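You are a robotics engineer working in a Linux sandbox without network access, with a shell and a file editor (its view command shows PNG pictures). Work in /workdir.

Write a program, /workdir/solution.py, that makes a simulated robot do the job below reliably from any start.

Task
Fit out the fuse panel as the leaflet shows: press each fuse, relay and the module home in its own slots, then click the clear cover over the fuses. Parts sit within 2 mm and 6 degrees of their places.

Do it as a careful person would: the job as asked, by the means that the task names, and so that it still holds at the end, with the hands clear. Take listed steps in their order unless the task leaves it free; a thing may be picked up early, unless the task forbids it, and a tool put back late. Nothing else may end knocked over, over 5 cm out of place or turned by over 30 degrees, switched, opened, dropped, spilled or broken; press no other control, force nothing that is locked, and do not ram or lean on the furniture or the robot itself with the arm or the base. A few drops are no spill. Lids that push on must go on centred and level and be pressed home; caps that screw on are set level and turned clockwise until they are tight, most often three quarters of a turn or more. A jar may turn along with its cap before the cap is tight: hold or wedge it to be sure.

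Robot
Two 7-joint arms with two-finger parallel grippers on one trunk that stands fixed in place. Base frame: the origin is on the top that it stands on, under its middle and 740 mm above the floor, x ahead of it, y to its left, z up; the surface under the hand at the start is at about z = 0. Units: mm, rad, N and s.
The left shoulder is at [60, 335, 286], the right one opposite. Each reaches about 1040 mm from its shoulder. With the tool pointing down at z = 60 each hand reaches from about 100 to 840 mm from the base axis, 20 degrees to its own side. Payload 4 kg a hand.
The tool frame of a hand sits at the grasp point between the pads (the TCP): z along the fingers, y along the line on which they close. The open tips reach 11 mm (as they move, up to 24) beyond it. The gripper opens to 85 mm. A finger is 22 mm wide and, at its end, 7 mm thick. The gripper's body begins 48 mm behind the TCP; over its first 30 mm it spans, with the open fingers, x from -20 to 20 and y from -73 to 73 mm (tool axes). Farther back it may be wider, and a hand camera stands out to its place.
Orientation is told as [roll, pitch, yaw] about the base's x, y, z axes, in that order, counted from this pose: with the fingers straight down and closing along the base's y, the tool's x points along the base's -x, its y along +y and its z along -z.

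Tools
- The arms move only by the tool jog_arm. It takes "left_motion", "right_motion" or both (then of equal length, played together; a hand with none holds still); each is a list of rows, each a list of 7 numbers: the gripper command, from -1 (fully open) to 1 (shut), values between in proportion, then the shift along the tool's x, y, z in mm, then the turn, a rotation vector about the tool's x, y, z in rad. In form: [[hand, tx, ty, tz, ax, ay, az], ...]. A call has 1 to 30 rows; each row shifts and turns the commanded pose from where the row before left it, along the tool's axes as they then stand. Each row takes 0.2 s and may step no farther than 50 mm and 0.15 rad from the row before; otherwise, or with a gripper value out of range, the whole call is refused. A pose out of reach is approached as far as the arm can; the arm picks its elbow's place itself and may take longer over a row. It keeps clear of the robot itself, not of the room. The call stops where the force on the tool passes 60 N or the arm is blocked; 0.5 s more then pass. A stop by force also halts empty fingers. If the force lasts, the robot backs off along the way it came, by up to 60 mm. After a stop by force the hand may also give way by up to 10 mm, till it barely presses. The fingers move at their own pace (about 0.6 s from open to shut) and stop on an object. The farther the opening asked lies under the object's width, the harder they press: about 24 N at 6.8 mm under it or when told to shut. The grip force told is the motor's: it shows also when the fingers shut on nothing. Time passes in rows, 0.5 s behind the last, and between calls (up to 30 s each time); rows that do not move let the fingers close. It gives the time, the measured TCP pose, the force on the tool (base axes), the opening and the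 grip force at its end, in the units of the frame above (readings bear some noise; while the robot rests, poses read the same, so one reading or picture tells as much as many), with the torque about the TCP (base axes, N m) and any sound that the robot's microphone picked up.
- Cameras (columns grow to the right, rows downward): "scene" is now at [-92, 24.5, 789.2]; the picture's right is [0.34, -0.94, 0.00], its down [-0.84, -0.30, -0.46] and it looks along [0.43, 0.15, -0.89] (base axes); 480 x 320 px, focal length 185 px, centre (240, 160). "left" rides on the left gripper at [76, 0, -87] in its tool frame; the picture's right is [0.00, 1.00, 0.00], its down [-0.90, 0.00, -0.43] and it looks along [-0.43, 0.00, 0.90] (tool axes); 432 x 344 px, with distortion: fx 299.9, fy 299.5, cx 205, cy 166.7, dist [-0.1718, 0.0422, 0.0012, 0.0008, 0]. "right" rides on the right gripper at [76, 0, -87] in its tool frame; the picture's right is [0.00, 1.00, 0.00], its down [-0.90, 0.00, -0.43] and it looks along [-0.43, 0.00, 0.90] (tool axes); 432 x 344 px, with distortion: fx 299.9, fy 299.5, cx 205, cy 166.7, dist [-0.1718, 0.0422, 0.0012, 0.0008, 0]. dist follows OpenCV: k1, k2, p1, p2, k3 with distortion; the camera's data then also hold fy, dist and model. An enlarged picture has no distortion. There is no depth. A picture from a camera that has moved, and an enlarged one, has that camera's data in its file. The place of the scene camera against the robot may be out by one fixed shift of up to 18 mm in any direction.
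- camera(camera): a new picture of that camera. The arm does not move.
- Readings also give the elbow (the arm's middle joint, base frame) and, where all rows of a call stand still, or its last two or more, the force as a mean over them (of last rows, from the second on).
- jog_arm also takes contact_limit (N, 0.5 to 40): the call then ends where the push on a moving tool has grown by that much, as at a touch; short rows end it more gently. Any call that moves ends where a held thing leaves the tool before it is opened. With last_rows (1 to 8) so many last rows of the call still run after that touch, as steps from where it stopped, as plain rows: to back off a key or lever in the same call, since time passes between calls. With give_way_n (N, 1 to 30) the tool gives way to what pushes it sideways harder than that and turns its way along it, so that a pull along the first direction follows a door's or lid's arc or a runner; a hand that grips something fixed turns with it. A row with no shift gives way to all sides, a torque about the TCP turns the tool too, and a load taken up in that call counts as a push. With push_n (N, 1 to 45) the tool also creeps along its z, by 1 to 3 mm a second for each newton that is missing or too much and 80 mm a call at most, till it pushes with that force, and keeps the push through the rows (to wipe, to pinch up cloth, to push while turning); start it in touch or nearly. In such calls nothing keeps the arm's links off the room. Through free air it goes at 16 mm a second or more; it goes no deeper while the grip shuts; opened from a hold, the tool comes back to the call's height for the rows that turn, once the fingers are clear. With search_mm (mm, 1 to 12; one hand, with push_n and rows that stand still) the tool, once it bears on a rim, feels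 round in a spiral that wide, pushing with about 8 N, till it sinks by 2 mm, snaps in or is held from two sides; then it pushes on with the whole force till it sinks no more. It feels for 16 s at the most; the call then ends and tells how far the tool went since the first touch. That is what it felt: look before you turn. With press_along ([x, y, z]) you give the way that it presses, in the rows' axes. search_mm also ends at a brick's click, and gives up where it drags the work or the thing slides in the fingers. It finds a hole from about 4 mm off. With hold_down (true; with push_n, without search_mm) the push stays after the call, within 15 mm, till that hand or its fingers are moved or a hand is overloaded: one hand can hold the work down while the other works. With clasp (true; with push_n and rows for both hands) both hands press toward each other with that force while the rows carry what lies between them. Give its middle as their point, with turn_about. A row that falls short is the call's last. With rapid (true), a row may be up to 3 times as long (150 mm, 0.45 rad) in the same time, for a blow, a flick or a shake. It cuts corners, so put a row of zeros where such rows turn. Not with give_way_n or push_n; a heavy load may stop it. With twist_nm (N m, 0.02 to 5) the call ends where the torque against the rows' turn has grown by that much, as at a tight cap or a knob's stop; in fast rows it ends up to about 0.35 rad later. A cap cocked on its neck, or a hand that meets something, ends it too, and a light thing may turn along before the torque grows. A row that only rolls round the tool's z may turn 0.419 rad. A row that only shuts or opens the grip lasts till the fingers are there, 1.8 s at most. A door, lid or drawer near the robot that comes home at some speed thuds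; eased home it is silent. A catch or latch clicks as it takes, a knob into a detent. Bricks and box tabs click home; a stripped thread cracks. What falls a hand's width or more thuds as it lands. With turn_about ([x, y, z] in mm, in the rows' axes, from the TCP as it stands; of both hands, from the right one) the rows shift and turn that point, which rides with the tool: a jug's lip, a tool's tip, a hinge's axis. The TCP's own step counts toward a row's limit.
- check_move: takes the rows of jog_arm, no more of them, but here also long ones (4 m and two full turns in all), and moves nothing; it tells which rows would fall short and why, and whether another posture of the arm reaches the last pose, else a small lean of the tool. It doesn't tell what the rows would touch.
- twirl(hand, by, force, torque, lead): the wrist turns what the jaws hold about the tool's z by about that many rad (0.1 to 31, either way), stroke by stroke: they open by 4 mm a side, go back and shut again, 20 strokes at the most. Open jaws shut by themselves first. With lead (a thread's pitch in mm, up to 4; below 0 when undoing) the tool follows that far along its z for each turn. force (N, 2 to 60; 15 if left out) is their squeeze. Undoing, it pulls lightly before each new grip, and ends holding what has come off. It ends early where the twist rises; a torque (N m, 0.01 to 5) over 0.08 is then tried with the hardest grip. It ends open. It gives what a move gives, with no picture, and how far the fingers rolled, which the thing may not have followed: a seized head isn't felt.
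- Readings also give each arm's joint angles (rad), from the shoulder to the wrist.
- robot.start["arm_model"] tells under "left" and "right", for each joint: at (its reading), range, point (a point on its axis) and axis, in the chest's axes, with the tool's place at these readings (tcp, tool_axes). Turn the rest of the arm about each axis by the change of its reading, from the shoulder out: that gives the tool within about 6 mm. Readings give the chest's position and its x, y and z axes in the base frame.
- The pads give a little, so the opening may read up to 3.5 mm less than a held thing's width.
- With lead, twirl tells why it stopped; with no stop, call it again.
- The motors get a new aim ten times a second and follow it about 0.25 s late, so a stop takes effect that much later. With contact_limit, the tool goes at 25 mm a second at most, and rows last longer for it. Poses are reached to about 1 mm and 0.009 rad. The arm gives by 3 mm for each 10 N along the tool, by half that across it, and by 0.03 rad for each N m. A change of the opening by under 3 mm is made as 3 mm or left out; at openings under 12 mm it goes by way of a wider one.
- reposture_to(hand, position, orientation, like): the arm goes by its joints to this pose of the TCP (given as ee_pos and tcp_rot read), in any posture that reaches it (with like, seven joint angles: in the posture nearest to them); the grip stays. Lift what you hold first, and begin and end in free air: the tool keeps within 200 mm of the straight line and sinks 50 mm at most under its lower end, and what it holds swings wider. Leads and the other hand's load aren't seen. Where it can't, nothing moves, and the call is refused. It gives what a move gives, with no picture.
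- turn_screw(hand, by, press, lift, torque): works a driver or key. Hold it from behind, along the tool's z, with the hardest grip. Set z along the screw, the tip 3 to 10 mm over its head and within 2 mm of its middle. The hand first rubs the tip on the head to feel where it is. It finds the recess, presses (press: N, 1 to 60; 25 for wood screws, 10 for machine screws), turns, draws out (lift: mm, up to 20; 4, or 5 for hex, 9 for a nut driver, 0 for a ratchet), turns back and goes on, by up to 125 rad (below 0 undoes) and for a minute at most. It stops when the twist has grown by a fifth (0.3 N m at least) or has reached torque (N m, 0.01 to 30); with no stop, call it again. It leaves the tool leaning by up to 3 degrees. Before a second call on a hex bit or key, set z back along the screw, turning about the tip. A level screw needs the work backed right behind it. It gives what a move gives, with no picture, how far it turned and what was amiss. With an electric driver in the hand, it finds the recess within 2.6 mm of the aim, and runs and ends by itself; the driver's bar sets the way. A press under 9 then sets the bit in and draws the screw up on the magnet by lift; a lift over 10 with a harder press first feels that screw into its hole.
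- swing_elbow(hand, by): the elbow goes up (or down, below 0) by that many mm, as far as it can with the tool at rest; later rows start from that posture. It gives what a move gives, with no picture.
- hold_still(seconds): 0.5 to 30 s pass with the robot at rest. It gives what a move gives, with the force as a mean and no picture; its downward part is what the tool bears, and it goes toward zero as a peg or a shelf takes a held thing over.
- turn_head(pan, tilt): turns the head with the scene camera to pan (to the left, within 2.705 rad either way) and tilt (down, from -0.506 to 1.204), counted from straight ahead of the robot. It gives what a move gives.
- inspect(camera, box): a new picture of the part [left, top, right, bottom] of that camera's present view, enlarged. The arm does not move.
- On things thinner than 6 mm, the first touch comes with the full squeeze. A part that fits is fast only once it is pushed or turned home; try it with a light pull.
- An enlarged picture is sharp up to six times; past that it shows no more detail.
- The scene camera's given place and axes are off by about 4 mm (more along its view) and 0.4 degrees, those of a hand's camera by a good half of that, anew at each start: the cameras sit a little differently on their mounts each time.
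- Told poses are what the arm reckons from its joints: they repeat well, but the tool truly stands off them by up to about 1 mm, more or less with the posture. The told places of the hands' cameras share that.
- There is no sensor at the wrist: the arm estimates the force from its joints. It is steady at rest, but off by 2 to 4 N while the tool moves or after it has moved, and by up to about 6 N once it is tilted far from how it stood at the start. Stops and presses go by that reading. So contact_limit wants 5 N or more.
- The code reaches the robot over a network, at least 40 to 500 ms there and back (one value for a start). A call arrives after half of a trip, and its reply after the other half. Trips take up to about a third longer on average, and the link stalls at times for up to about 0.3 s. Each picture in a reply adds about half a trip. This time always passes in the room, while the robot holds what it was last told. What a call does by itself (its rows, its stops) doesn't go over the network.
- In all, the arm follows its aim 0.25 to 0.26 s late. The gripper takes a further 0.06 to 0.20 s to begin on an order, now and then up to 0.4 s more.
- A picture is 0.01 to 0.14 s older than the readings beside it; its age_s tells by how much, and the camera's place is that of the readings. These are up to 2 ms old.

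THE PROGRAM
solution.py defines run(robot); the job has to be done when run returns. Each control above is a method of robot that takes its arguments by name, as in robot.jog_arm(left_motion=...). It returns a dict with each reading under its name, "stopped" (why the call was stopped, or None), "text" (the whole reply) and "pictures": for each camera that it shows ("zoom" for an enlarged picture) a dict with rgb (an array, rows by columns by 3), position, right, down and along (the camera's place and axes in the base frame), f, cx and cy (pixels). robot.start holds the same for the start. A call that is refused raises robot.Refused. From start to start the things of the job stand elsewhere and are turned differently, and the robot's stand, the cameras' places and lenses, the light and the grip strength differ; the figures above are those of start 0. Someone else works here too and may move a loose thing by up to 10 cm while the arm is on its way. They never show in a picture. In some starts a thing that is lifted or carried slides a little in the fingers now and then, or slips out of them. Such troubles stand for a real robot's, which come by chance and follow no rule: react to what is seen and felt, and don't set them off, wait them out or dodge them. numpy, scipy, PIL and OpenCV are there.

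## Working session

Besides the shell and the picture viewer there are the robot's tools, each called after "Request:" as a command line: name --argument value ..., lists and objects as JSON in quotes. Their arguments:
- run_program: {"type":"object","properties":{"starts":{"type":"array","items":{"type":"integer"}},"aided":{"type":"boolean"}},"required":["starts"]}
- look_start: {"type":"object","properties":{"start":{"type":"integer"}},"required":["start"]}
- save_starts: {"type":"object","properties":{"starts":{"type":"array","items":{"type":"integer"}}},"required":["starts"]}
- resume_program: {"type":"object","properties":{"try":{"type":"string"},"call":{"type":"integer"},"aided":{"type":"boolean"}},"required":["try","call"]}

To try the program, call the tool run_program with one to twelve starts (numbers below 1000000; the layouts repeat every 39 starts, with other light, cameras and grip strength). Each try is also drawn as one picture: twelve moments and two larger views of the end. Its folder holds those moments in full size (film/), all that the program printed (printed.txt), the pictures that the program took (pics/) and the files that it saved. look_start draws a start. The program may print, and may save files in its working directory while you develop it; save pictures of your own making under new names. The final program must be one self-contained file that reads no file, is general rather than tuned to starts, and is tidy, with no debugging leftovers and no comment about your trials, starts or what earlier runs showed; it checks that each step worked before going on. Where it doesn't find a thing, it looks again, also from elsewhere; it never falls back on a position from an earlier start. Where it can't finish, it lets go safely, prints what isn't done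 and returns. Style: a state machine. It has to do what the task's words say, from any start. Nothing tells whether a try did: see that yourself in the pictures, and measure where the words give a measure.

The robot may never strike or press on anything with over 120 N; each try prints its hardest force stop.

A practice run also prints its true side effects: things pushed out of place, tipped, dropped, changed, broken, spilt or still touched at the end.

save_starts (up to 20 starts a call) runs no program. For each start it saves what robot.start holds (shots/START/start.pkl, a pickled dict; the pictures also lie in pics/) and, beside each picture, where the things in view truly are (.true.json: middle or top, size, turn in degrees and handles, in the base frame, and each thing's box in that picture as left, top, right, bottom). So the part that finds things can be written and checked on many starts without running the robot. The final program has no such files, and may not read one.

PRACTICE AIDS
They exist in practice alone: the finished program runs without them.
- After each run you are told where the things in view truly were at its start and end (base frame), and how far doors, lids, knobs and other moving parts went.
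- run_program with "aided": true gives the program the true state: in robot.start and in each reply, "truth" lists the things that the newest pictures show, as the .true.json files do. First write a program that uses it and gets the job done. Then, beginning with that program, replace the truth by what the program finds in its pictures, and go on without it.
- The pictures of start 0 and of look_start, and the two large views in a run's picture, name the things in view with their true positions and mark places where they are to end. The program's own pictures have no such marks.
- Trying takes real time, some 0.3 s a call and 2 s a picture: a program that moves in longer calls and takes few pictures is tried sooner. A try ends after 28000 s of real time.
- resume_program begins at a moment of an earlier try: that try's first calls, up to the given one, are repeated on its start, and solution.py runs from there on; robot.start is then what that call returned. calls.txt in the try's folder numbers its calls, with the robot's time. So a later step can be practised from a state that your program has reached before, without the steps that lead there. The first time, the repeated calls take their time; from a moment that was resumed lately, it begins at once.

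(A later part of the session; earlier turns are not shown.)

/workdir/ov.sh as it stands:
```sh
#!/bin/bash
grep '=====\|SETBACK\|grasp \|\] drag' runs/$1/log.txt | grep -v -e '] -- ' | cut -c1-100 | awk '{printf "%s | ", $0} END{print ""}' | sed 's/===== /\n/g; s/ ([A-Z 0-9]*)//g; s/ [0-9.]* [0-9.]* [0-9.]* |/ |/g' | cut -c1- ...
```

View /workdir/v/a.png

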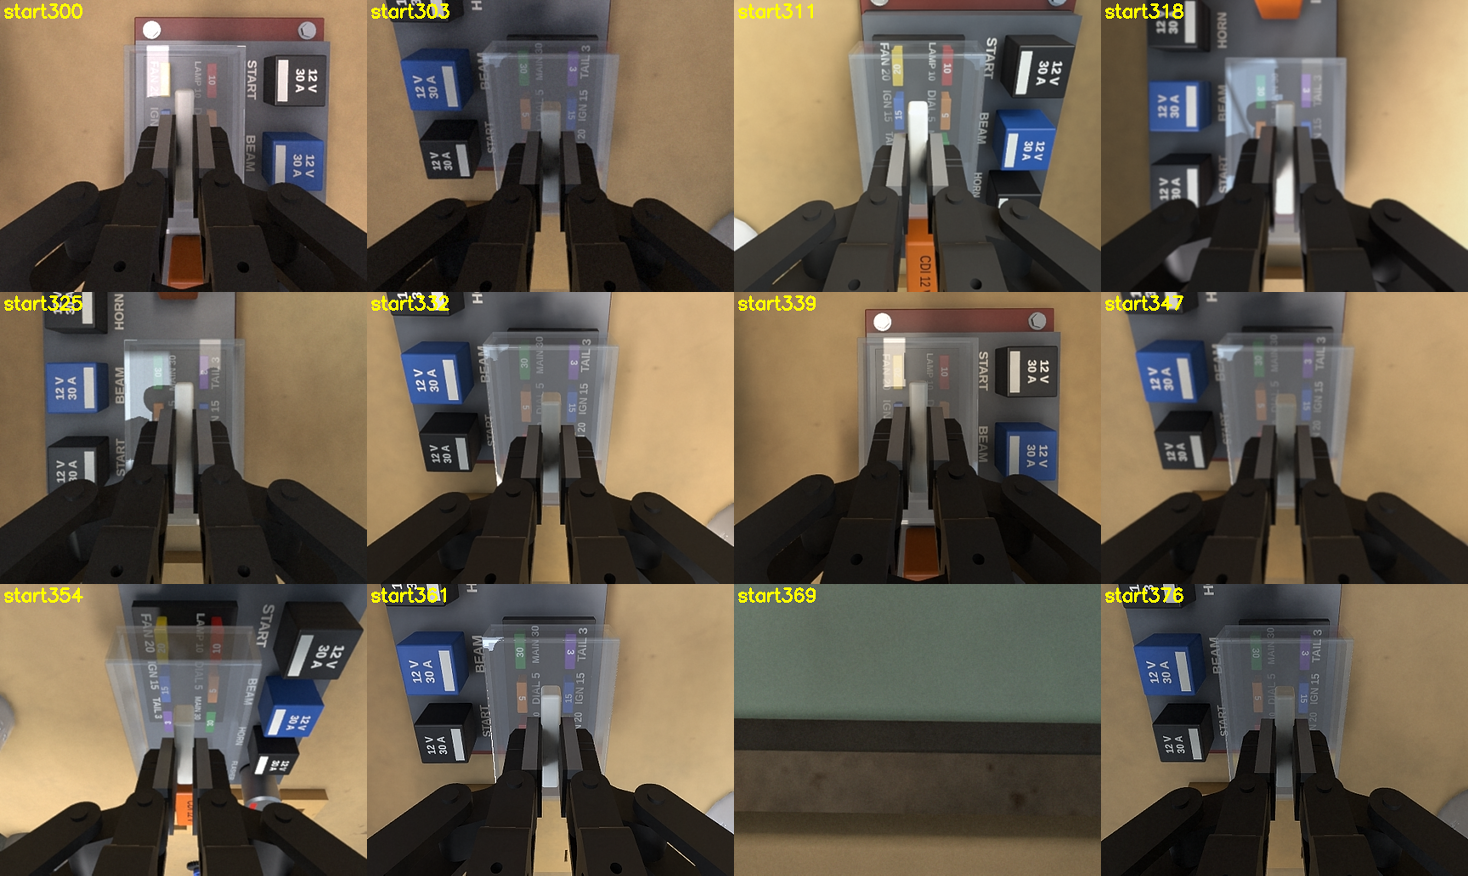

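View /workdir/runs/055_start369/film.png

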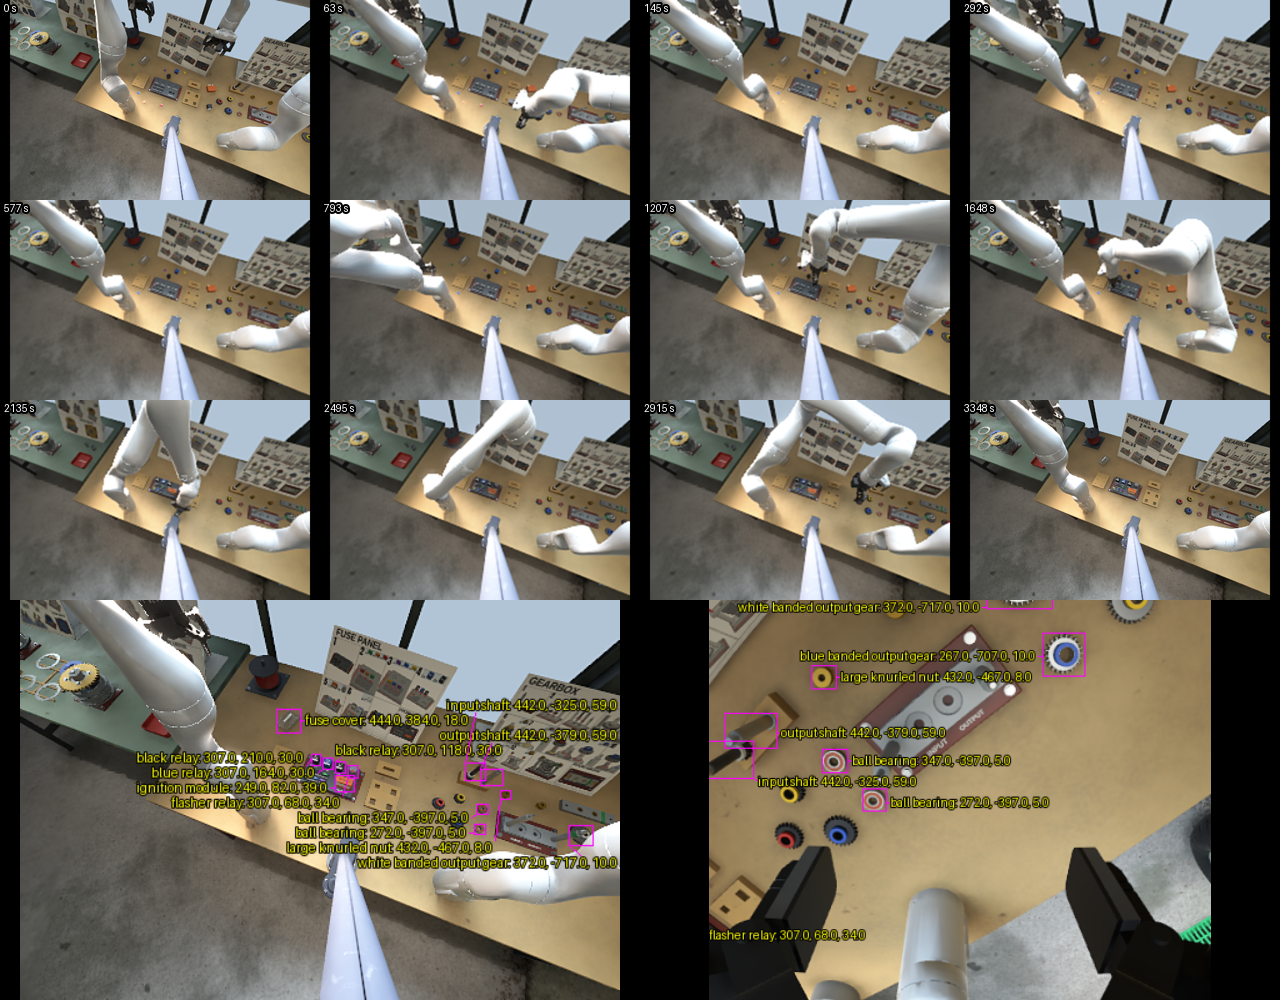

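```bash
cd /workdir; ls runs/055_start369/pics | head -20; ls runs/055_start369/pics | wc -l; ls runs/055_start369/film; sed -n 1,400p runs/055_start369/calls.txt | awk '{printf "%s|", $0} END{print ""}' | cut -c1-6000; cat dev_main.py; cat dev_resume.py; ls runs | grep -E "start(18|57|96|135|174|213)$"
```

```text
000_left.json
000_left.png
000_right.json
000_right.png
000_scene.json
000_scene.png
004_zoom.json
004_zoom.png
006_zoom.json
006_zoom.png
008_zoom.json
008_zoom.png
012_zoom.json
012_zoom.png
014_zoom.json
014_zoom.png
016_zoom.json
016_zoom.png
017_scene.json
017_scene.png
2742
00_0s.png
01_63s.png
02_145s.png
03_292s.png
04_577s.png
05_793s.png
06_1207s.png
07_1648s.png
08_2135s.png
09_2495s.png
10_2915s.png
11_3348s.png
1 4.3 s jog_arm|2 5.3 s jog_arm|3 5.4 s inspect|4 6.5 s jog_arm|5 6.5 s inspect|6 7.8 s jog_arm|7 7.8 s inspect|8 14.5 s jog_arm|9 15.5 s jog_arm|10 15.5 s inspect|11 16.6 s jog_arm|12 16.7 s inspect|13 18.0 s jog_arm|14 18.0 s inspect|15 18.2 s camera|16 18.3 s camera|17 18.4 s inspect|18 18.6 s camera|19 18.7 s inspect|20 18.9 s check_move|21 22.4 s jog_arm|22 22.5 s inspect|23 22.7 s check_move|24 24.6 s jog_arm|25 24.6 s inspect|26 24.7 s inspect|27 25.0 s inspect|28 25.3 s inspect|29 25.8 s inspect|30 26.1 s inspect|31 26.4 s inspect|32 26.8 s check_move|33 29.3 s jog_arm|34 29.4 s inspect|35 29.5 s inspect|36 30.0 s inspect|37 30.9 s inspect|38 31.2 s check_move|39 33.0 s jog_arm|40 33.0 s inspect|41 33.1 s inspect|42 33.4 s inspect|43 34.3 s inspect|44 34.9 s inspect|45 35.2 s check_move|46 38.3 s jog_arm|47 38.4 s inspect|48 38.5 s inspect|49 39.5 s check_move|50 41.9 s jog_arm|51 42.0 s inspect|52 42.1 s check_move|53 43.7 s jog_arm|54 43.8 s inspect|55 43.9 s inspect|56 44.4 s check_move|57 49.3 s jog_arm|58 49.4 s inspect|59 49.5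 s inspect|60 50.0 s check_move|61 52.9 s jog_arm|62 52.9 s inspect|63 53.1 s inspect|64 53.4 s check_move|65 55.1 s jog_arm|66 55.2 s inspect|67 55.3 s inspect|68 55.8 s check_move|69 58.5 s jog_arm|70 58.6 s check_move|71 62.8 s jog_arm|72 62.9 s inspect|73 63.0 s check_move|74 65.9 s jog_arm|75 66.0 s inspect|76 66.1 s inspect|77 66.4 s inspect|78 66.9 s check_move|79 69.0 s jog_arm|80 69.0 s inspect|81 69.5 s check_move|82 75.0 s jog_arm|83 75.1 s check_move|84 79.4 s jog_arm|85 82.3 s jog_arm|86 82.4 s inspect|87 83.4 s jog_arm|88 84.2 s jog_arm|89 86.2 s jog_arm|90 87.3 s jog_arm|91 88.5 s jog_arm|92 90.3 s jog_arm|93 90.6 s check_move|94 94.9 s jog_arm|95 95.0 s inspect|96 95.2 s check_move|97 99.8 s jog_arm|98 101.3 s jog_arm|99 101.3 s inspect|100 101.4 s inspect|101 104.2 s jog_arm|102 105.3 s jog_arm|103 106.5 s jog_arm|104 107.6 s jog_arm|105 107.7 s inspect|106 107.8 s inspect|107 109.7 s jog_arm|108 109.8 s check_move|109 112.9 s jog_arm|110 116.4 s reposture_to|111 116.6 s check_move|112 120.5 s jog_arm|113 120.6 s inspect|114 120.7 s inspect|115 122.8 s jog_arm|116 122.9 s inspect|117 123.0 s inspect|118 124.7 s jog_arm|119 124.8 s inspect|120 127.0 s jog_arm|121 127.7 s jog_arm|122 128.7 s jog_arm|123 129.8 s jog_arm|124 130.6 s jog_arm|125 131.5 s jog_arm|126 133.8 s jog_arm|127 135.9 s jog_arm|128 136.7 s jog_arm|129 137.6 s jog_arm|130 137.9 s check_move|131 145.2 s jog_arm|132 145.9 s jog_arm|133 146.1 s check_move|134 150.4 s jog_arm|135 150.5 s inspect|136 150.7 s check_move|137 152.9 s jog_arm|138 152.9 s inspect|139 153.1 s check_move|140 154.7 s jog_arm|141 154.7 s inspect|142 155.0 s check_move|143 157.9 s jog_arm|144 158.0 s inspect|145 158.2 s check_move|146 160.5 s jog_arm|147 160.6 s inspect|148 160.8 s check_move|149 162.3 s jog_arm|150 162.4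 s inspect|151 162.7 s check_move|152 167.8 s jog_arm|153 167.8 s inspect|154 168.0 s check_move|155 170.3 s jog_arm|156 170.4 s inspect|157 170.6 s check_move|158 172.2 s jog_arm|159 172.2 s inspect|160 172.4 s check_move|161 174.5 s jog_arm|162 178.0 s reposture_to|163 178.1 s check_move|164 182.3 s jog_arm|165 182.3 s inspect|166 182.5 s check_move|167 185.4 s jog_arm|168 185.5 s inspect|169 185.7 s check_move|170 187.0 s jog_arm|171 187.1 s inspect|172 187.3 s check_move|173 189.8 s jog_arm|174 189.8 s inspect|175 190.0 s check_move|176 193.8 s jog_arm|177 193.9 s check_move|178 196.4 s jog_arm|179 196.4 s inspect|180 196.6 s check_move|181 199.1 s jog_arm|182 199.2 s check_move|183 201.3 s jog_arm|184 201.4 s inspect|185 201.6 s check_move|186 203.5 s jog_arm|187 203.6 s check_move|188 205.5 s jog_arm|189 205.5 s inspect|190 205.8 s check_move|191 211.9 s jog_arm|192 211.9 s inspect|193 212.1 s inspect|194 212.4 s inspect|195 213.4 s check_move|196 218.0 s jog_arm|197 218.0 s inspect|198 218.2 s inspect|199 219.2 s inspect|200 220.1 s inspect|201 220.6 s check_move|202 222.9 s jog_arm|203 222.9 s inspect|204 223.1 s inspect|205 224.0 s inspect|206 225.0 s inspect|207 226.2 s check_move|208 229.9 s jog_arm|209 229.9 s inspect|210 230.1 s inspect|211 231.0 s inspect|212 231.9 s check_move|213 234.4 s jog_arm|214 234.4 s inspect|215 234.6 s inspect|216 235.5 s inspect|217 236.4 s inspect|218 237.2 s inspect|219 238.0 s inspect|220 239.0 s inspect|221 239.9 s inspect|222 240.7 s inspect|223 241.7 s check_move|224 243.3 s jog_arm|225 243.3 s inspect|226 243.5 s inspect|227 244.5 s inspect|228 245.5 s inspect|229 246.6 s inspect|230 247.5 s inspect|231 248.3 s inspect|232 249.5 s check_move|233 255.5 s jog_arm|234 255.5 s inspect|235 255.7 s check_move|236 257.7 s jog_arm|237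 257.7 s inspect|238 257.9 s check_move|239 260.2 s jog_arm|240 260.3 s inspect|241 260.4 s inspect|242 261.2 s inspect|243 262.1 s check_move|244 265.1 s jog_arm|245 268.7 s reposture_to|246 269.2 s check_move|247 275.0 s jog_arm|248 275.0 s inspect|249 275.2 s check_move|250 277.5 s jog_arm|251 277.6 s inspect|252 277.7 s inspect|253 278.6 s inspect|254 279.4 s inspect|255 280.3 s inspect|256 281.2 s inspect|257 282.1 s check_move|258 283.5 s jog_arm|259 283.6 s inspect|260 283.7 s inspect|261 284.6 s inspect|262 285.8 s check_move|263 292.1 s jog_arm|264 292.2 s check_move|265 296.3 s jog_arm|266 296.3 s inspect|267 296.5 s check_move|268 300.3 s jog_arm|269 300.4 s check_move|270 303.4 s jog_arm|271 303.4 s inspect|272 303.5 s inspect|273 304.4 s check_move|274 307.3 s jog_arm|275 307.4 s check_move|276 309.5 s jog_arm|277 309.6 s inspect|278 309.8 s check_move|279 311.7 s jog_arm|280 311.9 s check_move|281 315.6 s jog_arm|282 315.7 s inspect|283 315.8 s inspect|284 316.5 s inspect|285 317.4 s check_move|286 324.1 s jog_arm|287 326.6 s jog_arm|288 326.6 s inspect|289 326.8 s inspect|290 327.4 s inspect|291 328.0 s inspect|292 328.7 s inspect|293 329.4 s inspect|294 330.2 s inspect|295 331.0 s check_move|296 335.6 s jog_arm|297 335.9 s check_move|298 336.2 s check_move|299 336.4 s check_move|300 336.6 s check_m
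import sys,os; sys.path.insert(0,'/workdir')
import core,devlog
def run(robot): core.run(devlog.Wrap(robot))
import sys,os,pickle; sys.path.insert(0,'/workdir')
import core,devlog
SHOT,DONE,UPTO=157,[0,1,2],4
def run(robot):
    st=dict(pickle.load(open(f'/workdir/shots/{SHOT}/start.pkl','rb'))); first=dict(st)
    w=devlog.Wrap(robot); w.start=st
    j=core.Job(w); j.readings.update({k:v for k,v in robot.start.items() if k!='pictures'})
    j.bench.fitted=[core.LEAFLET[i] for i in DONE]
    for s in core.LEAFLET[UPTO:]: j.rounds[s]=99
    j.run()
024_start18
025_start57
046_start135
```

```bash
cd /workdir && wc -l src/*.py && cat src/80_job.py
```

```text
    86 src/10_math.py
   127 src/20_shape.py
   181 src/30_fit.py
   193 src/40_models.py
   247 src/50_hand.py
   152 src/60_bench.py
   138 src/65_spot.py
   141 src/70_grasp.py
   279 src/80_job.py
   297 src/85_pick.py
   147 src/90_plug.py
  1988 total


# ------------------------------------------------------------------------------------------------ the state machine

LAPS, ROUNDS_PER_LAP, SEARCHES_PER_LAP = 2, 24, 2
HIGH = 320
QUICK, THOROUGH, LENIENT = range(3)
TILES = sorted(itertools.product((-185, 0, 175), (-300, -100, 100, 300)), key=lambda tile: abs(tile[1] - 40))
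OUTER_TILES = list(itertools.product((100, -130), (-500, 520)))


class Job:
    """Each state is a method that returns the next state. A state that finds its step gone wrong raises Setback."""

    def __init__(self, robot):
        self.robot, self.readings = robot, dict(robot.start)
        self.left, self.right = self.hands = [Hand(robot, self.readings, name) for name in ("left", "right")]
        self.bench = Bench()
        self.rounds, self.vain_searches = collections.Counter(), collections.Counter()
        self.setbacks_in_a_row = 0
        self.failed_grasps, self.poor_views, self.false_finds = [], [], []
        self.step = self.thing = self.grasp = self.last_seen = None
        self.holder = self.held = self.own_fit = None
        self.plug_tries, self.right_ahead = 0, 0.0

    def run(self):
        state = self.prepare
        while state:
            log("--", state.__name__)
            try:
                state = state()
            except (Setback, self.robot.Refused) as setback:
                print(f"{self.step.name if self.step else 'setting up'}: {setback}")
                log("SETBACK", self.step and self.step.name, state.__name__, setback)
                self.setbacks_in_a_row += 1
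                state = self.recover if self.setbacks_in_a_row < 8 else self.finish

    @property
    def kind(self):
        return self.step.kind

    @property
    def seat(self):
        return self.bench.seat(self.step)

    def other(self, hand):
        return self.right if hand is self.left else self.left

    # ------------------------------------------------------------------------------------------------ getting about

    def way(self, hand, goal, *onward):
        """A clear route to a goal, if the arm can go it and on through the further poses."""
        bench, shape = self.bench, whole_hand_shape(round(hand.asked_opening, -1))
        laden = hand is self.holder and hand.is_holding

        def room(tool):
            return clearance(shape, tool, bench.tall_obstacles)

        def passes_over(tool):
            low = bench.low_obstacles(tool[:3, 3]) + [(BENCH_TOP, shift(z=20))]
            return min(clearance(shape, tool, low), clearance(self.kind.shape, tool @ self.held, low)) > 14

        if all(hand.spans(tool) for tool in (goal, *onward)):
            needed = min(20, room(hand.pose), room(goal)) - 2
            for height in (75, 95, 115) * laden + (145, 215) * (bench.sheet is not None) + (HIGH,):
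                route = hand.route(goal, height)
                tools = subdivided(route[:-1], 30)
                if all(room(tool) > needed and (height > 120 or passes_over(tool)) for tool in tools):
                    if hand.reaches([*route, *onward]):
                        return route
                    log("unreached", height, vec(goal))
        return None

    def send(self, hand, goal):
        route = self.way(hand, goal)
        if not route:
            self.park(hand)
            route = self.way(hand, goal)
        if not route:
            raise Setback(f"the {hand.name} hand has no way to where it is needed")
        hand.travel(route)

    def park(self, hand):
        if not hand.is_at(hand.rest):
            hand.travel(self.way(hand, hand.rest) or hand.route(hand.rest, HIGH))
            hand.untwist()

    def look_over(self, place, radius, turned=0.0):
        """Takes the handiest hand above a place and looks at it; None if no hand gets there."""
        options, obstacles = [], self.bench.tall_obstacles
        ground = place + rectangle(140, 140, 3)
        for hand, standoff, roll in itertools.product(self.hands, (50, -10, 120), np.arange(-3, 5) * PI / 4):
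            heading = heading_of(place - hand.shoulder) + roll
            tool = pointing_down(place + standoff * toward(heading) + 200 * Z, heading)
            hidden = FEET.hides(ground, apply(tool, hand.mount[:3, 3])).sum()
            cost = (0.3 * abs(roll - turned) + 0.02 * abs(standoff - 50) + 0.5 * hidden
                    + apart(hand.pose, tool)[0] / 400)
            if hand.spans(tool, 10):
                options.append((cost, hand, tool))
        for _, hand, tool in sorted(options, key=lambda option: option[0]):
            if clearance(whole_hand_shape(85), tool, obstacles) > 25:
                self.park(self.other(hand))
                hand.asked_opening = 85
                route = self.way(hand, tool)
                if route:
                    hand.travel(route)
                    return hand, hand.look(place, radius, obstacles)
        return None, None

    # ------------------------------------------------------------------------------------------------------ finding

    def prepare(self):
        for hand in self.hands:
            for heading in (0, 1.2, -1.2):
                hand.travel(hand.route(hand.rest @ turn(Z, heading), HIGH))
                if hand.calibrate():
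                    break
            else:
                raise Setback(f"the {hand.name} camera does not make out its fingers")
            self.park(hand)
            log(hand.name, vec(inverse(CAMERA_MOUNT) @ hand.mount))
        return self.find_panel

    def scene_view(self, place=None, radius=None):
        picture = self.robot.camera(camera="scene")["pictures"]["scene"]
        view = View(picture, told_camera(picture))
        if place is not None:
            picture = enlarged(self.robot, "scene", view.project(place), radius / view.pixel_size(place))
        return View(picture, told_camera(picture))

    def find_panel(self):
        """Finds the panel and its leaflet with the head's camera, and measures the panel with a hand's."""
        bench, spread = self.bench, (30, 30, 3, 0.005, 0.005, 0.1)
        for pan in (None, 0.0, 0.6, -0.6):
            if pan is not None:
                self.robot.turn_head(pan=pan, tilt=1.1)
            for place in panel_places(self.scene_view())[:3]:
                view = self.scene_view(place, 170)
                panel = search(PANEL, [view], [pose(place) @ turn(Z, angle) for angle in (0, 0.1, -0.1)], 45, spread)[0]
                note("scene panel", panel, view, PANEL)
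                if panel.score < 0.35:
                    continue
                view = self.scene_view(apply(panel.pose, (340, 0, 130)), 380)
                guesses = [panel.pose @ shift(245, y) @ turn(Z, angle)
                           for y in (-90, 0, 90) for angle in (0, 0.1, -0.1)]
                sheet = search(SHEET, [view], guesses, 70, spread)[0]
                note("sheet", sheet, view, SHEET)
                bench.panel, bench.sheet = panel.pose, sheet.pose
                _, view = self.look_over(panel.pose[:3, 3] * (1, 1, 0), 135)
                guess = pose(panel.pose[:3, 3] * (1, 1, 0)) @ turn(Z, heading_of(panel.pose[:3, 0]))
                close = search(PANEL, [view] if view else [], [guess], 30, (20, 20, 1, 0.003, 0.003, 0.05))[0]
                note("panel", close, view, PANEL)
                if close.score > 0.5 and sheet.score > 0.35:
                    bench.panel, bench.sheet = close.pose, pose((close.pose - panel.pose)[:3, 3]) @ sheet.pose
                    return self.survey
                for hand in self.hands:
                    self.park(hand)
                bench.panel = bench.sheet = None
        raise Setback("the panel and its leaflet are not to be seen")

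    def missing(self, kind):
        """The colours of the parts of a kind that are still to be found."""
        wanted = collections.Counter(step.colour for step in LEAFLET if step.kind is kind)
        return wanted - collections.Counter(thing.colour for thing in self.bench.things if thing.kind is kind)

    def sweep(self, tile, care=QUICK, turned=0.0):
        """Looks over one tile of the bench and adds the parts that it shows to the known ones: those that are missing,
        and any bigger one that has come to lie next to the present step's part."""
        bench, thorough = self.bench, care > QUICK
        hand, view = self.look_over(tile, 150, turned)
        if not hand:
            return
        share, sides = 0.4 if thorough else 1, 6 if care == LENIENT else 2
        sightings = [(spots(view, tile, 140, size, share * contrast, sides), size, kinds)
                     for size, contrast, kinds in SPOT_SIZES]
        for places, size, kinds in [(red_patches(view, tile, 140, share * 0.16), 60, (MODULE,)), *sightings]:
            looks = 0
            for place in places:
                colour = colour_at(view, place + CELLS * size / 3)
                next_to = self.last_seen is not None and length((place - self.last_seen)[:2]) < 70
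                likely = [kind for kind in kinds if next_to and kind is not FUSE or colour in self.missing(kind)
                          or self.missing(kind) and (thorough or kind in (FUSE, MODULE))]
                outside = SURROUNDINGS.clearance(apply(inverse(bench.panel), [place]))[0] < -2
                if likely and looks < 12 and not outside and not bench.explains(place, colour, view.eye, thorough):
                    looks += 1
                    self.identify(hand, place, likely, care)

    def identify(self, hand, place, kinds, care):
        """Takes a close look at a spot, and notes the part that it turns out to be."""
        bench = self.bench
        doubted = [thing for thing in bench.loose if thing.covers(place, apply(hand.pose, hand.mount[:3, 3]))]
        view = hand.look(place, max(kind.radius for kind in kinds) * 1.3 + 8, bench.obstacles(place, *doubted))
        best = None
        for odd in (False, True)[:1 + (care > QUICK or FUSE in kinds)]:
            for kind in kinds:
                for footing in bench.footings(kind, view, place):
                    fit = recognise(kind, view, footing, odd)
                    if not best or fit.merit > best[1].merit + 0.05 * odd:
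                        best = kind, fit
            if best[1].score > 0.72:
                break
        kind, fit = best
        thing = Thing(kind, colour_of(view, kind, fit.pose), bench.settled(kind, fit.pose, view.eye))
        if self.believes(thing, fit, view, care):
            bench.loose = [known for known in bench.loose
                           if known.kind is not kind or length(known.place - thing.place) > kind.radius / 2] + [thing]

    def believes(self, thing, fit, view, care):
        """Whether a fit shows a part that is new. Its contacts, or its contrast to all round it, make that sure;
        the shaded walls of the holders' pockets and of the panel's sockets look much like fuses. The flasher's can
        mirrors its surroundings, so its outline has to do."""
        bench, kind = self.bench, thing.kind
        plain = standing_out(view, kind, fit.pose)
        vividness = np.percentile(colours_at(view, apply(fit.pose, kind.centre + CELLS * kind.size))[1], 90)
        if kind is FUSE:
            keyed = fit.score > 0.66 and fit.key_score > 0.75 or bench.in_socket(thing) and vividness > 0.17
        else:
            keyed = fit.key_score > 0.5 and (plain > 0.02 or kind is not COVER)
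        sure = keyed or fit.merit + min(plain, 0.5) > 1.25
        like_fixture = kind is FUSE and (thing.colour in ("red", "orange") or bench.in_socket(thing))
        likely = (plain > 0.1 and (not like_fixture or care == LENIENT and vividness > 0.28)
                  or kind is FLASHER and fit.score > 0.8)
        known = bench.explains(thing.place, thing.colour, view.eye, sure)
        in_glare = thing.colour == "white" or thing.colour not in colours_of(kind) and fit.score > 0.75
        if in_glare and care > QUICK and kind is self.kind and fit.key_score > 0.5:
            thing.colour, likely = self.step.colour, True
        misses = sum(false.kind is kind and length(false.place - thing.place) < 6 for false in self.false_finds)
        in_fixture = kind is COVER and clearance(kind.shape, thing.pose, [(FIXTURE, bench.panel)]) < -5
        least = 0.55 if kind is FUSE or thing.colour in self.missing(kind) else 0.7 if keyed else 0.8
        good = (fit.score > least and (sure and (misses < 2 or care == LENIENT) or likely and not misses)
                and thing.colour in colours_of(kind) and not known and not in_fixture)
        note(f"{'FOUND' if good else 'no'} {NAMES[kind]} {thing.colour} {np.round(LAST, 2)} p={plain:.2f} {thing.place.round()}", fit, view, kind.shape)
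        return good

    def survey(self):
        for tile in TILES:
            if any(self.missing(step.kind) for step in LEAFLET):
                self.sweep(apply(self.bench.panel, (*tile, 0)))
        return self.choose

    def look_round(self):
        self.sweep(self.last_seen * (1, 1, 0))
        return self.choose

    def wanted(self):
        """The known loose parts that suit the present step."""
        return [thing for thing in self.bench.loose if thing.suits(self.step)]

    def seek(self):
        """Looks for the present step's part, from where it was last seen outward, and then more closely."""
        tiles = [apply(self.bench.panel, (*tile, 0)) for tile in TILES + OUTER_TILES]
        if self.last_seen is not None:
            tiles = sorted([self.last_seen * (1, 1, 0), *tiles], key=lambda tile: length(tile - self.last_seen))
        near = [(tile, care, 0) for care in (QUICK, THOROUGH) for tile in tiles[:2] if self.last_seen is not None]
        passes = ((QUICK, 0), (THOROUGH, PI / 2), (LENIENT, -PI / 2))
        for tile, care, turned in near + [(tile, care, turned) for care, turned in passes for tile in tiles]:
            self.sweep(tile, care, turned + self.vain_searches[self.step] * PI / 4)
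            if self.wanted():
                return self.approach
        self.vain_searches[self.step] += 1
        raise Setback("the part is nowhere to be seen")

    def choose(self):
        """Takes up the first open step of the leaflet. One that keeps failing gets a second lap after the others.
        The cover comes last, and goes on only over a full set of fuses."""
        laps = {step: max(self.rounds[step] // ROUNDS_PER_LAP, self.vain_searches[step] // SEARCHES_PER_LAP)
                for step in self.bench.open_steps}
        fuses_in = all(step.kind is not FUSE for step in laps)
        steps = [step for step in laps if laps[step] < LAPS and (fuses_in or step.kind is not COVER)]
        if not steps:
            return self.finish
        first = min(steps, key=lambda step: (step.kind is COVER, laps[step]))
        if first is not self.step:
            self.step, self.last_seen, self.failed_grasps, self.poor_views = first, None, [], []
        log("=====", self.step.name)
        self.rounds[self.step] += 1
        self.thing = self.holder = None
        self.plug_tries = self.setbacks_in_a_row = 0
        return self.approach if self.wanted() else self.seek
```

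```bash
cd /workdir && cat src/85_pick.py
```

```text
    # ------------------------------------------------------------------------------------------------------ picking

    def seatings(self, hand, held):
        """The part's poses in its seat that the hand reaches while holding it so, the handiest first."""
        seats = [self.seat @ flip for flip in self.kind.flips]
        seats = [seat for seat in seats
                 if all(hand.spans(shift(z=height) @ seat @ inverse(held), 4) for height in (0, self.kind.reach + 45))]
        return sorted(seats, key=lambda seat: abs(hand.bearings(seat @ inverse(held))[3]))

    def can_plug(self, hand):
        grips = [plug_grip(self.kind, np.eye(4), self.kind.plug_cover, X, lean) for lean in PLUG_LEANS]
        return any(self.seatings(hand, inverse(grip)) for grip in grips)

    def plug_lean(self, taker, held):
        """The least lean of the taker's grip with which it reaches the seat, for a part that the giver holds so."""
        for lean in PLUG_LEANS:
            grip = plug_grip(self.kind, held, self.kind.plug_cover, -taker.side * Z, lean)
            seats = self.seatings(taker, inverse(grip) @ held)
            if seats and (not lean or abs(taker.bearings(seats[0] @ inverse(held) @ grip)[3]) < 2.4):
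                return lean
        return None

    def effort(self, hand, grasp, thing):
        """What it takes a hand to carry a grasp through to its purpose; None if it can't."""
        held = inverse(grasp.tool) @ thing.pose
        if not hand.spans(grasp.tool) or grasp.purpose == PLUG and not self.seatings(hand, held):
            return None
        lean = self.plug_lean(self.other(hand), held) if grasp.purpose == OFFER else 0
        if lean is None:
            return None
        hidden = self.bench.hidden_share(thing, apply(grasp.vantage(thing.kind), hand.mount[:3, 3]))
        poor_views = sum(np.dot(apart(grasp.tool, tool), (1, 40)) < 50 for tool in self.poor_views)
        return grasp.cost + hand.strain(grasp.tool) ** 2 + 4 * abs(lean) + 8 * max(hidden - 0.3, 0) + 3 * poor_views

    def go_for(self, things, purposes):
        """Chooses a grasp for one of the parts and goes to just above it; tells whether there is one."""
        options = [(self.effort(hand, grasp, thing), hand, grasp, thing) for thing in things
                   for grasp in self.bench.grasps(thing) if grasp.purpose in purposes for hand in self.hands]
        options = [option for option in options if option[0] is not None]
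        for _, hand, grasp, thing in sorted(options, key=lambda option: option[0]):
            if not grasp.fit_in(thing, self.bench.obstacles(thing.place, thing)):
                continue
            if any(np.dot(apart(grasp.tool, tool), (1, 20)) < 5 for tool in self.failed_grasps):
                continue
            self.park(self.other(hand))
            hand.asked_opening = min(85, max(grasp.opening + 14, 40))
            route = self.way(hand, grasp.tool @ shift(z=-70), grasp.tool)
            if route:
                self.thing, self.grasp, self.holder, self.last_seen = thing, grasp, hand, thing.place
                log("grasp", hand.name, grasp.purpose, grasp.cost, grasp.width, grasp.opening, grasp.share)
                hand.travel(route)
                return True
        return False

    def approach(self):
        return self.pick if self.go_for(self.wanted(), (PLUG, OFFER, FETCH, DRAG)) else self.make_room

    def make_room(self):
        """Takes a neighbour away from a part that is hemmed in. Meanwhile the neighbour's step is the present one."""
        present, hemmed = self.step, self.wanted()[0]
        for neighbour in self.bench.neighbours(hemmed):
            self.step = next((step for step in self.bench.open_steps if neighbour.suits(step)), None)
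            if self.step and self.go_for([neighbour], (FETCH, DRAG)):
                return self.pick
        self.step, self.thing, self.last_seen, self.failed_grasps = present, hemmed, hemmed.place, []
        raise Setback("there is no way to take the part")

    def look_closely(self, hand, thing):
        """Measures a loose part anew; tells whether it lies about as it was thought to."""
        kind, before = thing.kind, thing.pose
        view = hand.look(apply(before, kind.shape.middle), kind.radius + 10, self.bench.obstacles(thing.place, thing))
        tilt = 0.04 if np.abs(before[2, :3]).max() > 0.99 else 0.2
        fit = search(kind.shape, [view], rolled(kind, before), 7, (3, 3, 2, tilt, tilt, 0.1))[0]
        if fit.score < 0.7:
            fit = max([fit] + [recognise(kind, view, footing, odd) for odd in (False, True)
                               for footing in self.bench.footings(kind, view, thing.place)], key=lambda fit: fit.merit)
        note("above", fit, view, kind.shape, before)
        colourless = kind is FUSE and fit.key_score < 0.7 and colour_of(view, kind, fit.pose) == "grey"
        self.poor_views += [self.grasp.tool] * bool(fit.score < 0.6 or colourless)
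        if fit.score < 0.45 or colourless:
            self.false_finds.append(thing)
            raise Setback("the part is no longer there")
        thing.pose = self.bench.settled(kind, fit.pose, view.eye)
        return apart(thing.pose, before, kind.centre)[0] < 9 and thing.pose[:3, 2] @ before[:3, 2] > 0.95

    def pick(self):
        thing, hand, planned = self.thing, self.holder, self.grasp
        if hand.move(planned.vantage(thing.kind), pace=5, contact_limit=8):
            self.failed_grasps.append(planned.tool)
            raise Setback("the hand met something")
        as_thought = self.look_closely(hand, thing)
        alike = [grasp for grasp in self.bench.grasps(thing)
                 if (grasp.purpose, grasp.width) == (planned.purpose, planned.width)]
        grasp = min(alike, key=lambda grasp: np.dot(apart(grasp.tool, planned.tool), (1, 40)), default=None)
        if not as_thought or not grasp or not grasp.fit_in(thing, self.bench.obstacles(thing.place, thing)):
            hand.move(hand.pose @ shift(z=-30))
            return self.choose if as_thought else self.look_round
        earlier, self.failed_grasps = self.failed_grasps, self.failed_grasps + [planned.tool, grasp.tool]
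        hand.grip(grasp.opening)
        hand.move(grasp.tool @ shift(z=-28))
        hand.move(grasp.tool @ shift(z=-6), pace=4, contact_limit=8)
        if grasp.purpose == DRAG:
            self.grasp = grasp
            return self.drag
        if apart(hand.pose, grasp.tool)[0] < 8:
            hand.move(grasp.tool, pace=2, contact_limit=8)
        if apart(hand.pose, grasp.tool)[0] > (6.5 if earlier else 2.5):
            raise Setback("the fingers met something")
        hand.grip(0)
        log("width", hand.opening, hand.force, self.readings[hand.name + "_finger_force"], vec(inverse(grasp.tool) @ hand.pose)[:3], hand.joints)
        if not max(grasp.width - 3.5, 2.5) < hand.opening < grasp.width + 2:
            self.false_finds += [thing] * (hand.opening < 2.5)
            hand.grip(grasp.opening)
            raise Setback("the fingers did not shut on the part")
        self.held = pinched(thing.kind, inverse(hand.pose) @ thing.pose)
        self.bench.loose.remove(thing)
        self.thing, self.failed_grasps = None, earlier
        if hand.move(shift(z=15) @ hand.pose, shift(z=15) @ hand.pose @ shift(z=-35), pace=10) or not hand.is_holding:
            raise Setback("the part did not come up with the hand")
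        return {PLUG: self.show, OFFER: self.hand_over, FETCH: self.put_down}[grasp.purpose]

    def drag(self):
        """Presses lightly on the part with the fingertips and draws it into the open."""
        thing, hand, tool = self.thing, self.holder, self.grasp.tool
        obstacles = self.bench.tall_obstacles + self.bench.low_obstacles(thing.place, thing, within=300)
        for way in self.bench.ways_out(thing, self.grasp.off_centre):
            tools = subdivided([tool, pose(way) @ tool], 5)
            if hand.spans(tools[-1]) and all(clearance(whole_hand_shape(0), on, obstacles) > 0.8 for on in tools):
                log("drag", way)
                hand.move(shift(z=-4) @ tool, pace=2, contact_limit=5)
                hand.jog([np.zeros(6)] * 3 + rows_through(subdivided([tool, tools[-1]], 3)), push_n=8,
                         press_along=[float(value) for value in -tool[2, :3]])
                hand.move(shift(z=45) @ hand.pose, pace=10)
                self.bench.loose.remove(thing)
                self.bench.tight_places.append(thing.place)
                self.last_seen = thing.place + way
                return self.look_round
        raise Setback("there is no room to drag the part")

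    def put_down(self):
        """Lays the held part on a free piece of bench, where it can be taken in a better way."""
        hand, kind = self.holder, self.kind
        self.park(self.other(hand))
        fit = self.fit_in_hand([self.own_view()], self.held)
        self.held = fit.pose if fit.score > 0.5 else self.held
        lean, _ = laying_down(kind, self.held)
        outline = np.vstack([apply(self.held, kind.shape.corners), hand.shape.corners])
        keeps_on = self.rounds[self.step] < 3 and self.can_plug(hand if kind is COVER else self.other(hand))
        places = self.bench.free_places([hand] if keeps_on else self.hands)
        for share, place, roll in itertools.product((1, 0.6, 0), places[:40:4], (0, 1, -1, 2, -2, 3)):
            tool = pointing_down((0, 0, 0), heading_of(place - hand.shoulder) + roll) @ turn(lean, share)
            middle = apply(tool @ self.held, kind.centre)
            tool = pose(place - (*middle[:2], apply(tool, outline)[:, 2].min())) @ tool
            room = clearance(whole_hand_shape(round(hand.opening + 10)), shift(z=8) @ tool, self.bench.obstacles(place))
            route = room > 3 and self.way(hand, shift(z=40) @ tool, tool)
            if route:
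                hand.travel(route)
                if hand.move(shift(z=8) @ tool, pace=5, contact_limit=8):
                    hand.move(shift(z=45) @ tool, pace=10)
                    self.bench.taken_places.append(place)
                    return self.put_down
                hand.move(shift(z=-1) @ tool, pace=2, contact_limit=5)
                hand.grip(min(85, hand.opening + 12))
                hand.move(hand.pose @ shift(z=-45), pace=10)
                self.last_seen = place
                return self.look_round
        raise Setback("there is no free place for the part")

    # ------------------------------------------------------------------------------------------------- handing over

    def own_view(self):
        return self.holder.look_in_hand(apply(self.held, self.kind.shape.middle), self.kind.radius + 8)

    def fit_in_hand(self, views, guess):
        """The held part's pose in the tool's frame, also where it has slid or turned between the fingers."""
        kind, spread = self.kind, (3, 0.1, 3, 0.003, 0.2, 0.003)
        guess = pinched(kind, guess)
        fit = refine(kind.shape, views, guess, spread, 1.5)
        if fit.score < 0.7:
            middle = apply(guess, kind.shape.middle)
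            sight = unit(middle - views[0].eye)
            guesses = [pinched(kind, pose(middle + sight * depth) @ turn(Y, angle) @ pose(-middle) @ guess)
                       for angle in np.arange(-4, 5) * 0.13 for depth in (-4, 0, 4)]
            fits = search(kind.shape, views, guesses, 10, (3, 0.5, 3, 0.003, 0.2, 0.003), sight, keep=4)
            fit = max(fit, refine(kind.shape, views, pinched(kind, fits[0].pose), spread, 1.0),
                      key=lambda fit: fit.merit)
        return fit

    def measure_held(self, views):
        """Takes the held part's pose, and the turn that its contacts show, from views in the holder's frame."""
        kind, fit = self.kind, self.fit_in_hand(views, self.held)
        if len(kind.rolls) > 1:
            fits = [refine(kind.shape, views, guess, (1, 0.1, 1, 0.003, 0.03, 0.003), 1.5)
                    for guess in rolled(kind, fit.pose)]
            log("rolls", np.array([f.key_score for f in fits]))
            fit = max(fits, key=lambda fit: fit.merit)
        colours = {colour_of(view, kind, fit.pose) for view in views[::-1]}
        note(f"held {self.holder.name} {'/'.join(map(str, colours))} {np.round(LAST, 2)}", fit, views[0], kind.shape, self.held)
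        if fit.score < 0.4:
            raise Setback("the part can't be made out in the fingers")
        self.held = fit.pose
        if fit.score > 0.6 and colours & colours_of(kind) & HUES.keys() and self.step.colour not in colours:
            raise Setback("the part in the fingers has another colour")

    def watch_held(self, giver, taker):
        """Measures the held part with both cameras, once each has seen where the other hand's pads really are.
        Returns the taker's pose in the giver's frame. How far the right hand stands ahead of where the left one
        reckons it to be is kept for the times when a big part hides the pads."""
        kind, lens = self.kind, inverse(giver.mount)
        middle = apply(self.holder.pose @ self.held, kind.shape.middle)
        tips = apply(taker.pose, Z * (tip_depth(taker.opening) - 8))
        from_giver = giver.look_in_hand(apply(inverse(giver.pose), (middle + tips) / 2),
                                        kind.radius + 8 + length(middle - tips) / 3)
        from_taker = taker.look_in_hand(apply(inverse(taker.pose), middle), kind.radius + 10)
        between = inverse(giver.pose) @ shift(giver.side * self.right_ahead) @ taker.pose
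        part = [(kind.shape, lens @ (between if self.holder is taker else np.eye(4)) @ self.held)]
        view = from_giver.moved(lens, part)
        guesses = [shift(x, y) @ lens @ between for x in np.arange(-2, 3) * 2.2 for y in np.arange(-5, 6) * 0.8]
        fit = max((refine(taker.looks, [view], guess, (1.5, 1.5, 0.02, 0.001, 0.001, 0.002), 2.0, lens @ between)
                   for guess in guesses), key=lambda fit: fit.score)
        note("taker pads", fit, view, pad_shape(taker.opening), lens @ between)
        if fit.score > 0.55:
            between = giver.mount @ fit.pose
            self.right_ahead = giver.side * (giver.pose @ between - taker.pose)[0, 3]
        if self.holder is giver:
            view = from_taker.moved(lens @ between, part)
            fit = refine(giver.looks, [view], lens, (0.2, 0.2, 1.5, 0.001, 0.001, 0.002), 2.0)
            note("giver pads", fit, view, pad_shape(giver.opening), lens)
            between = inverse(fit.pose) @ lens @ between if fit.score > 0.35 else between
        into = np.eye(4) if self.holder is giver else inverse(between)
        self.measure_held([from_giver.moved(into, [(taker.looks, into @ between)]),
                           from_taker.moved(into @ between, [(giver.looks, into)])])
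        if self.holder is taker:
            self.own_fit = refine(kind.shape, [from_taker], self.held, (1, 0.1, 1, 0.003, 0.02, 0.003), 1.5)
            note(f"own ref c={self.own_fit.cross_score:.2f}", self.own_fit, from_taker, kind.shape, self.held)
        return between

    def offering_pose(self, giver):
        """The hands meet at a right angle, both leaning back a little, which keeps their wrists well bent."""
        place = apply(self.bench.panel, MEETING_PLACE + 14 * giver.side * Y)
        return pose(place) @ turn(Y, 0.4) @ frame((0, 0, 0), (0, giver.side, -1), (0, -giver.side, -1))

    def hand_over(self):
        giver, kind = self.holder, self.kind
        taker = self.other(giver)
        closing, lean = giver.side * Z, self.plug_lean(taker, self.held) or 0
        askew = heading_of(plug_grip(kind, self.held, kind.plug_cover, closing, lean)[:3, 2])
        self.send(giver, self.offering_pose(giver) @ turn(Z, -askew))
        self.measure_held([self.own_view()])
        if abs(self.held[2, 2]) > 0.5:
            raise Setback("the part has turned in the fingers")
        most_cover = kind.plug_cover + 4 * abs(lean)
        grip = giver.pose @ plug_grip(kind, self.held, most_cover, closing, lean)
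        taker.asked_opening = kind.size[0] + 20
        self.send(taker, grip @ shift(z=-90))
        taker.move(grip @ shift(z=-most_cover - 7), pace=20)
        log("meet", lean, giver.joints, taker.joints)
        between = self.watch_held(giver, taker)
        for cover in np.arange(most_cover, 0.75 * most_cover, -0.2):
            grip = plug_grip(kind, self.held, cover, closing, lean)
            if clearance(hand_shape(round(kind.size[0])), grip, [(giver.shape, np.eye(4))]) > 1.2:
                break
        else:
            raise Setback("too little of the part stands out of the fingers")
        taker.asked_opening = kind.size[0] + 12
        taker.move(taker.pose @ inverse(between) @ grip, pace=4, contact_limit=8)
        taker.grip(0)
        log("taken", cover, taker.opening, taker.force, giver.force)
        if not taker.is_holding or not kind.size[0] - 3.5 < taker.opening < kind.size[0] + 2.5:
            raise Setback("the other hand did not shut on the part")
        giver.grip(giver.opening + 14)
        self.holder, self.held = taker, inverse(grip) @ self.held
        giver.asked_opening = min(85, giver.asked_opening + 20)
        giver.move(giver.pose @ shift(z=-32), pace=12)
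        return self.measure

    def show(self):
        """Brings a part that is held by its top before the other hand's camera."""
        hand, kind = self.holder, self.kind
        watcher = self.other(hand)
        post = self.offering_pose(watcher)
        tips = post @ frame((kind.plug_cover - kind.height - 5, 0, 20), watcher.side * Y, X)
        self.send(hand, tips @ shift(z=-tip_depth(hand.opening)))
        watcher.asked_opening = 85
        self.send(watcher, post @ shift(z=-90))
        watcher.move(post @ shift(z=-25 - kind.size[0] / 2), pace=20)
        return self.measure

    def measure(self):
        watcher = self.other(self.holder)
        if not self.holder.is_holding:
            raise Setback("the part has left the fingers")
        self.watch_held(watcher, self.holder)
        watcher.move(watcher.pose @ shift(z=-60))
        self.park(watcher)
        return self.plug
```

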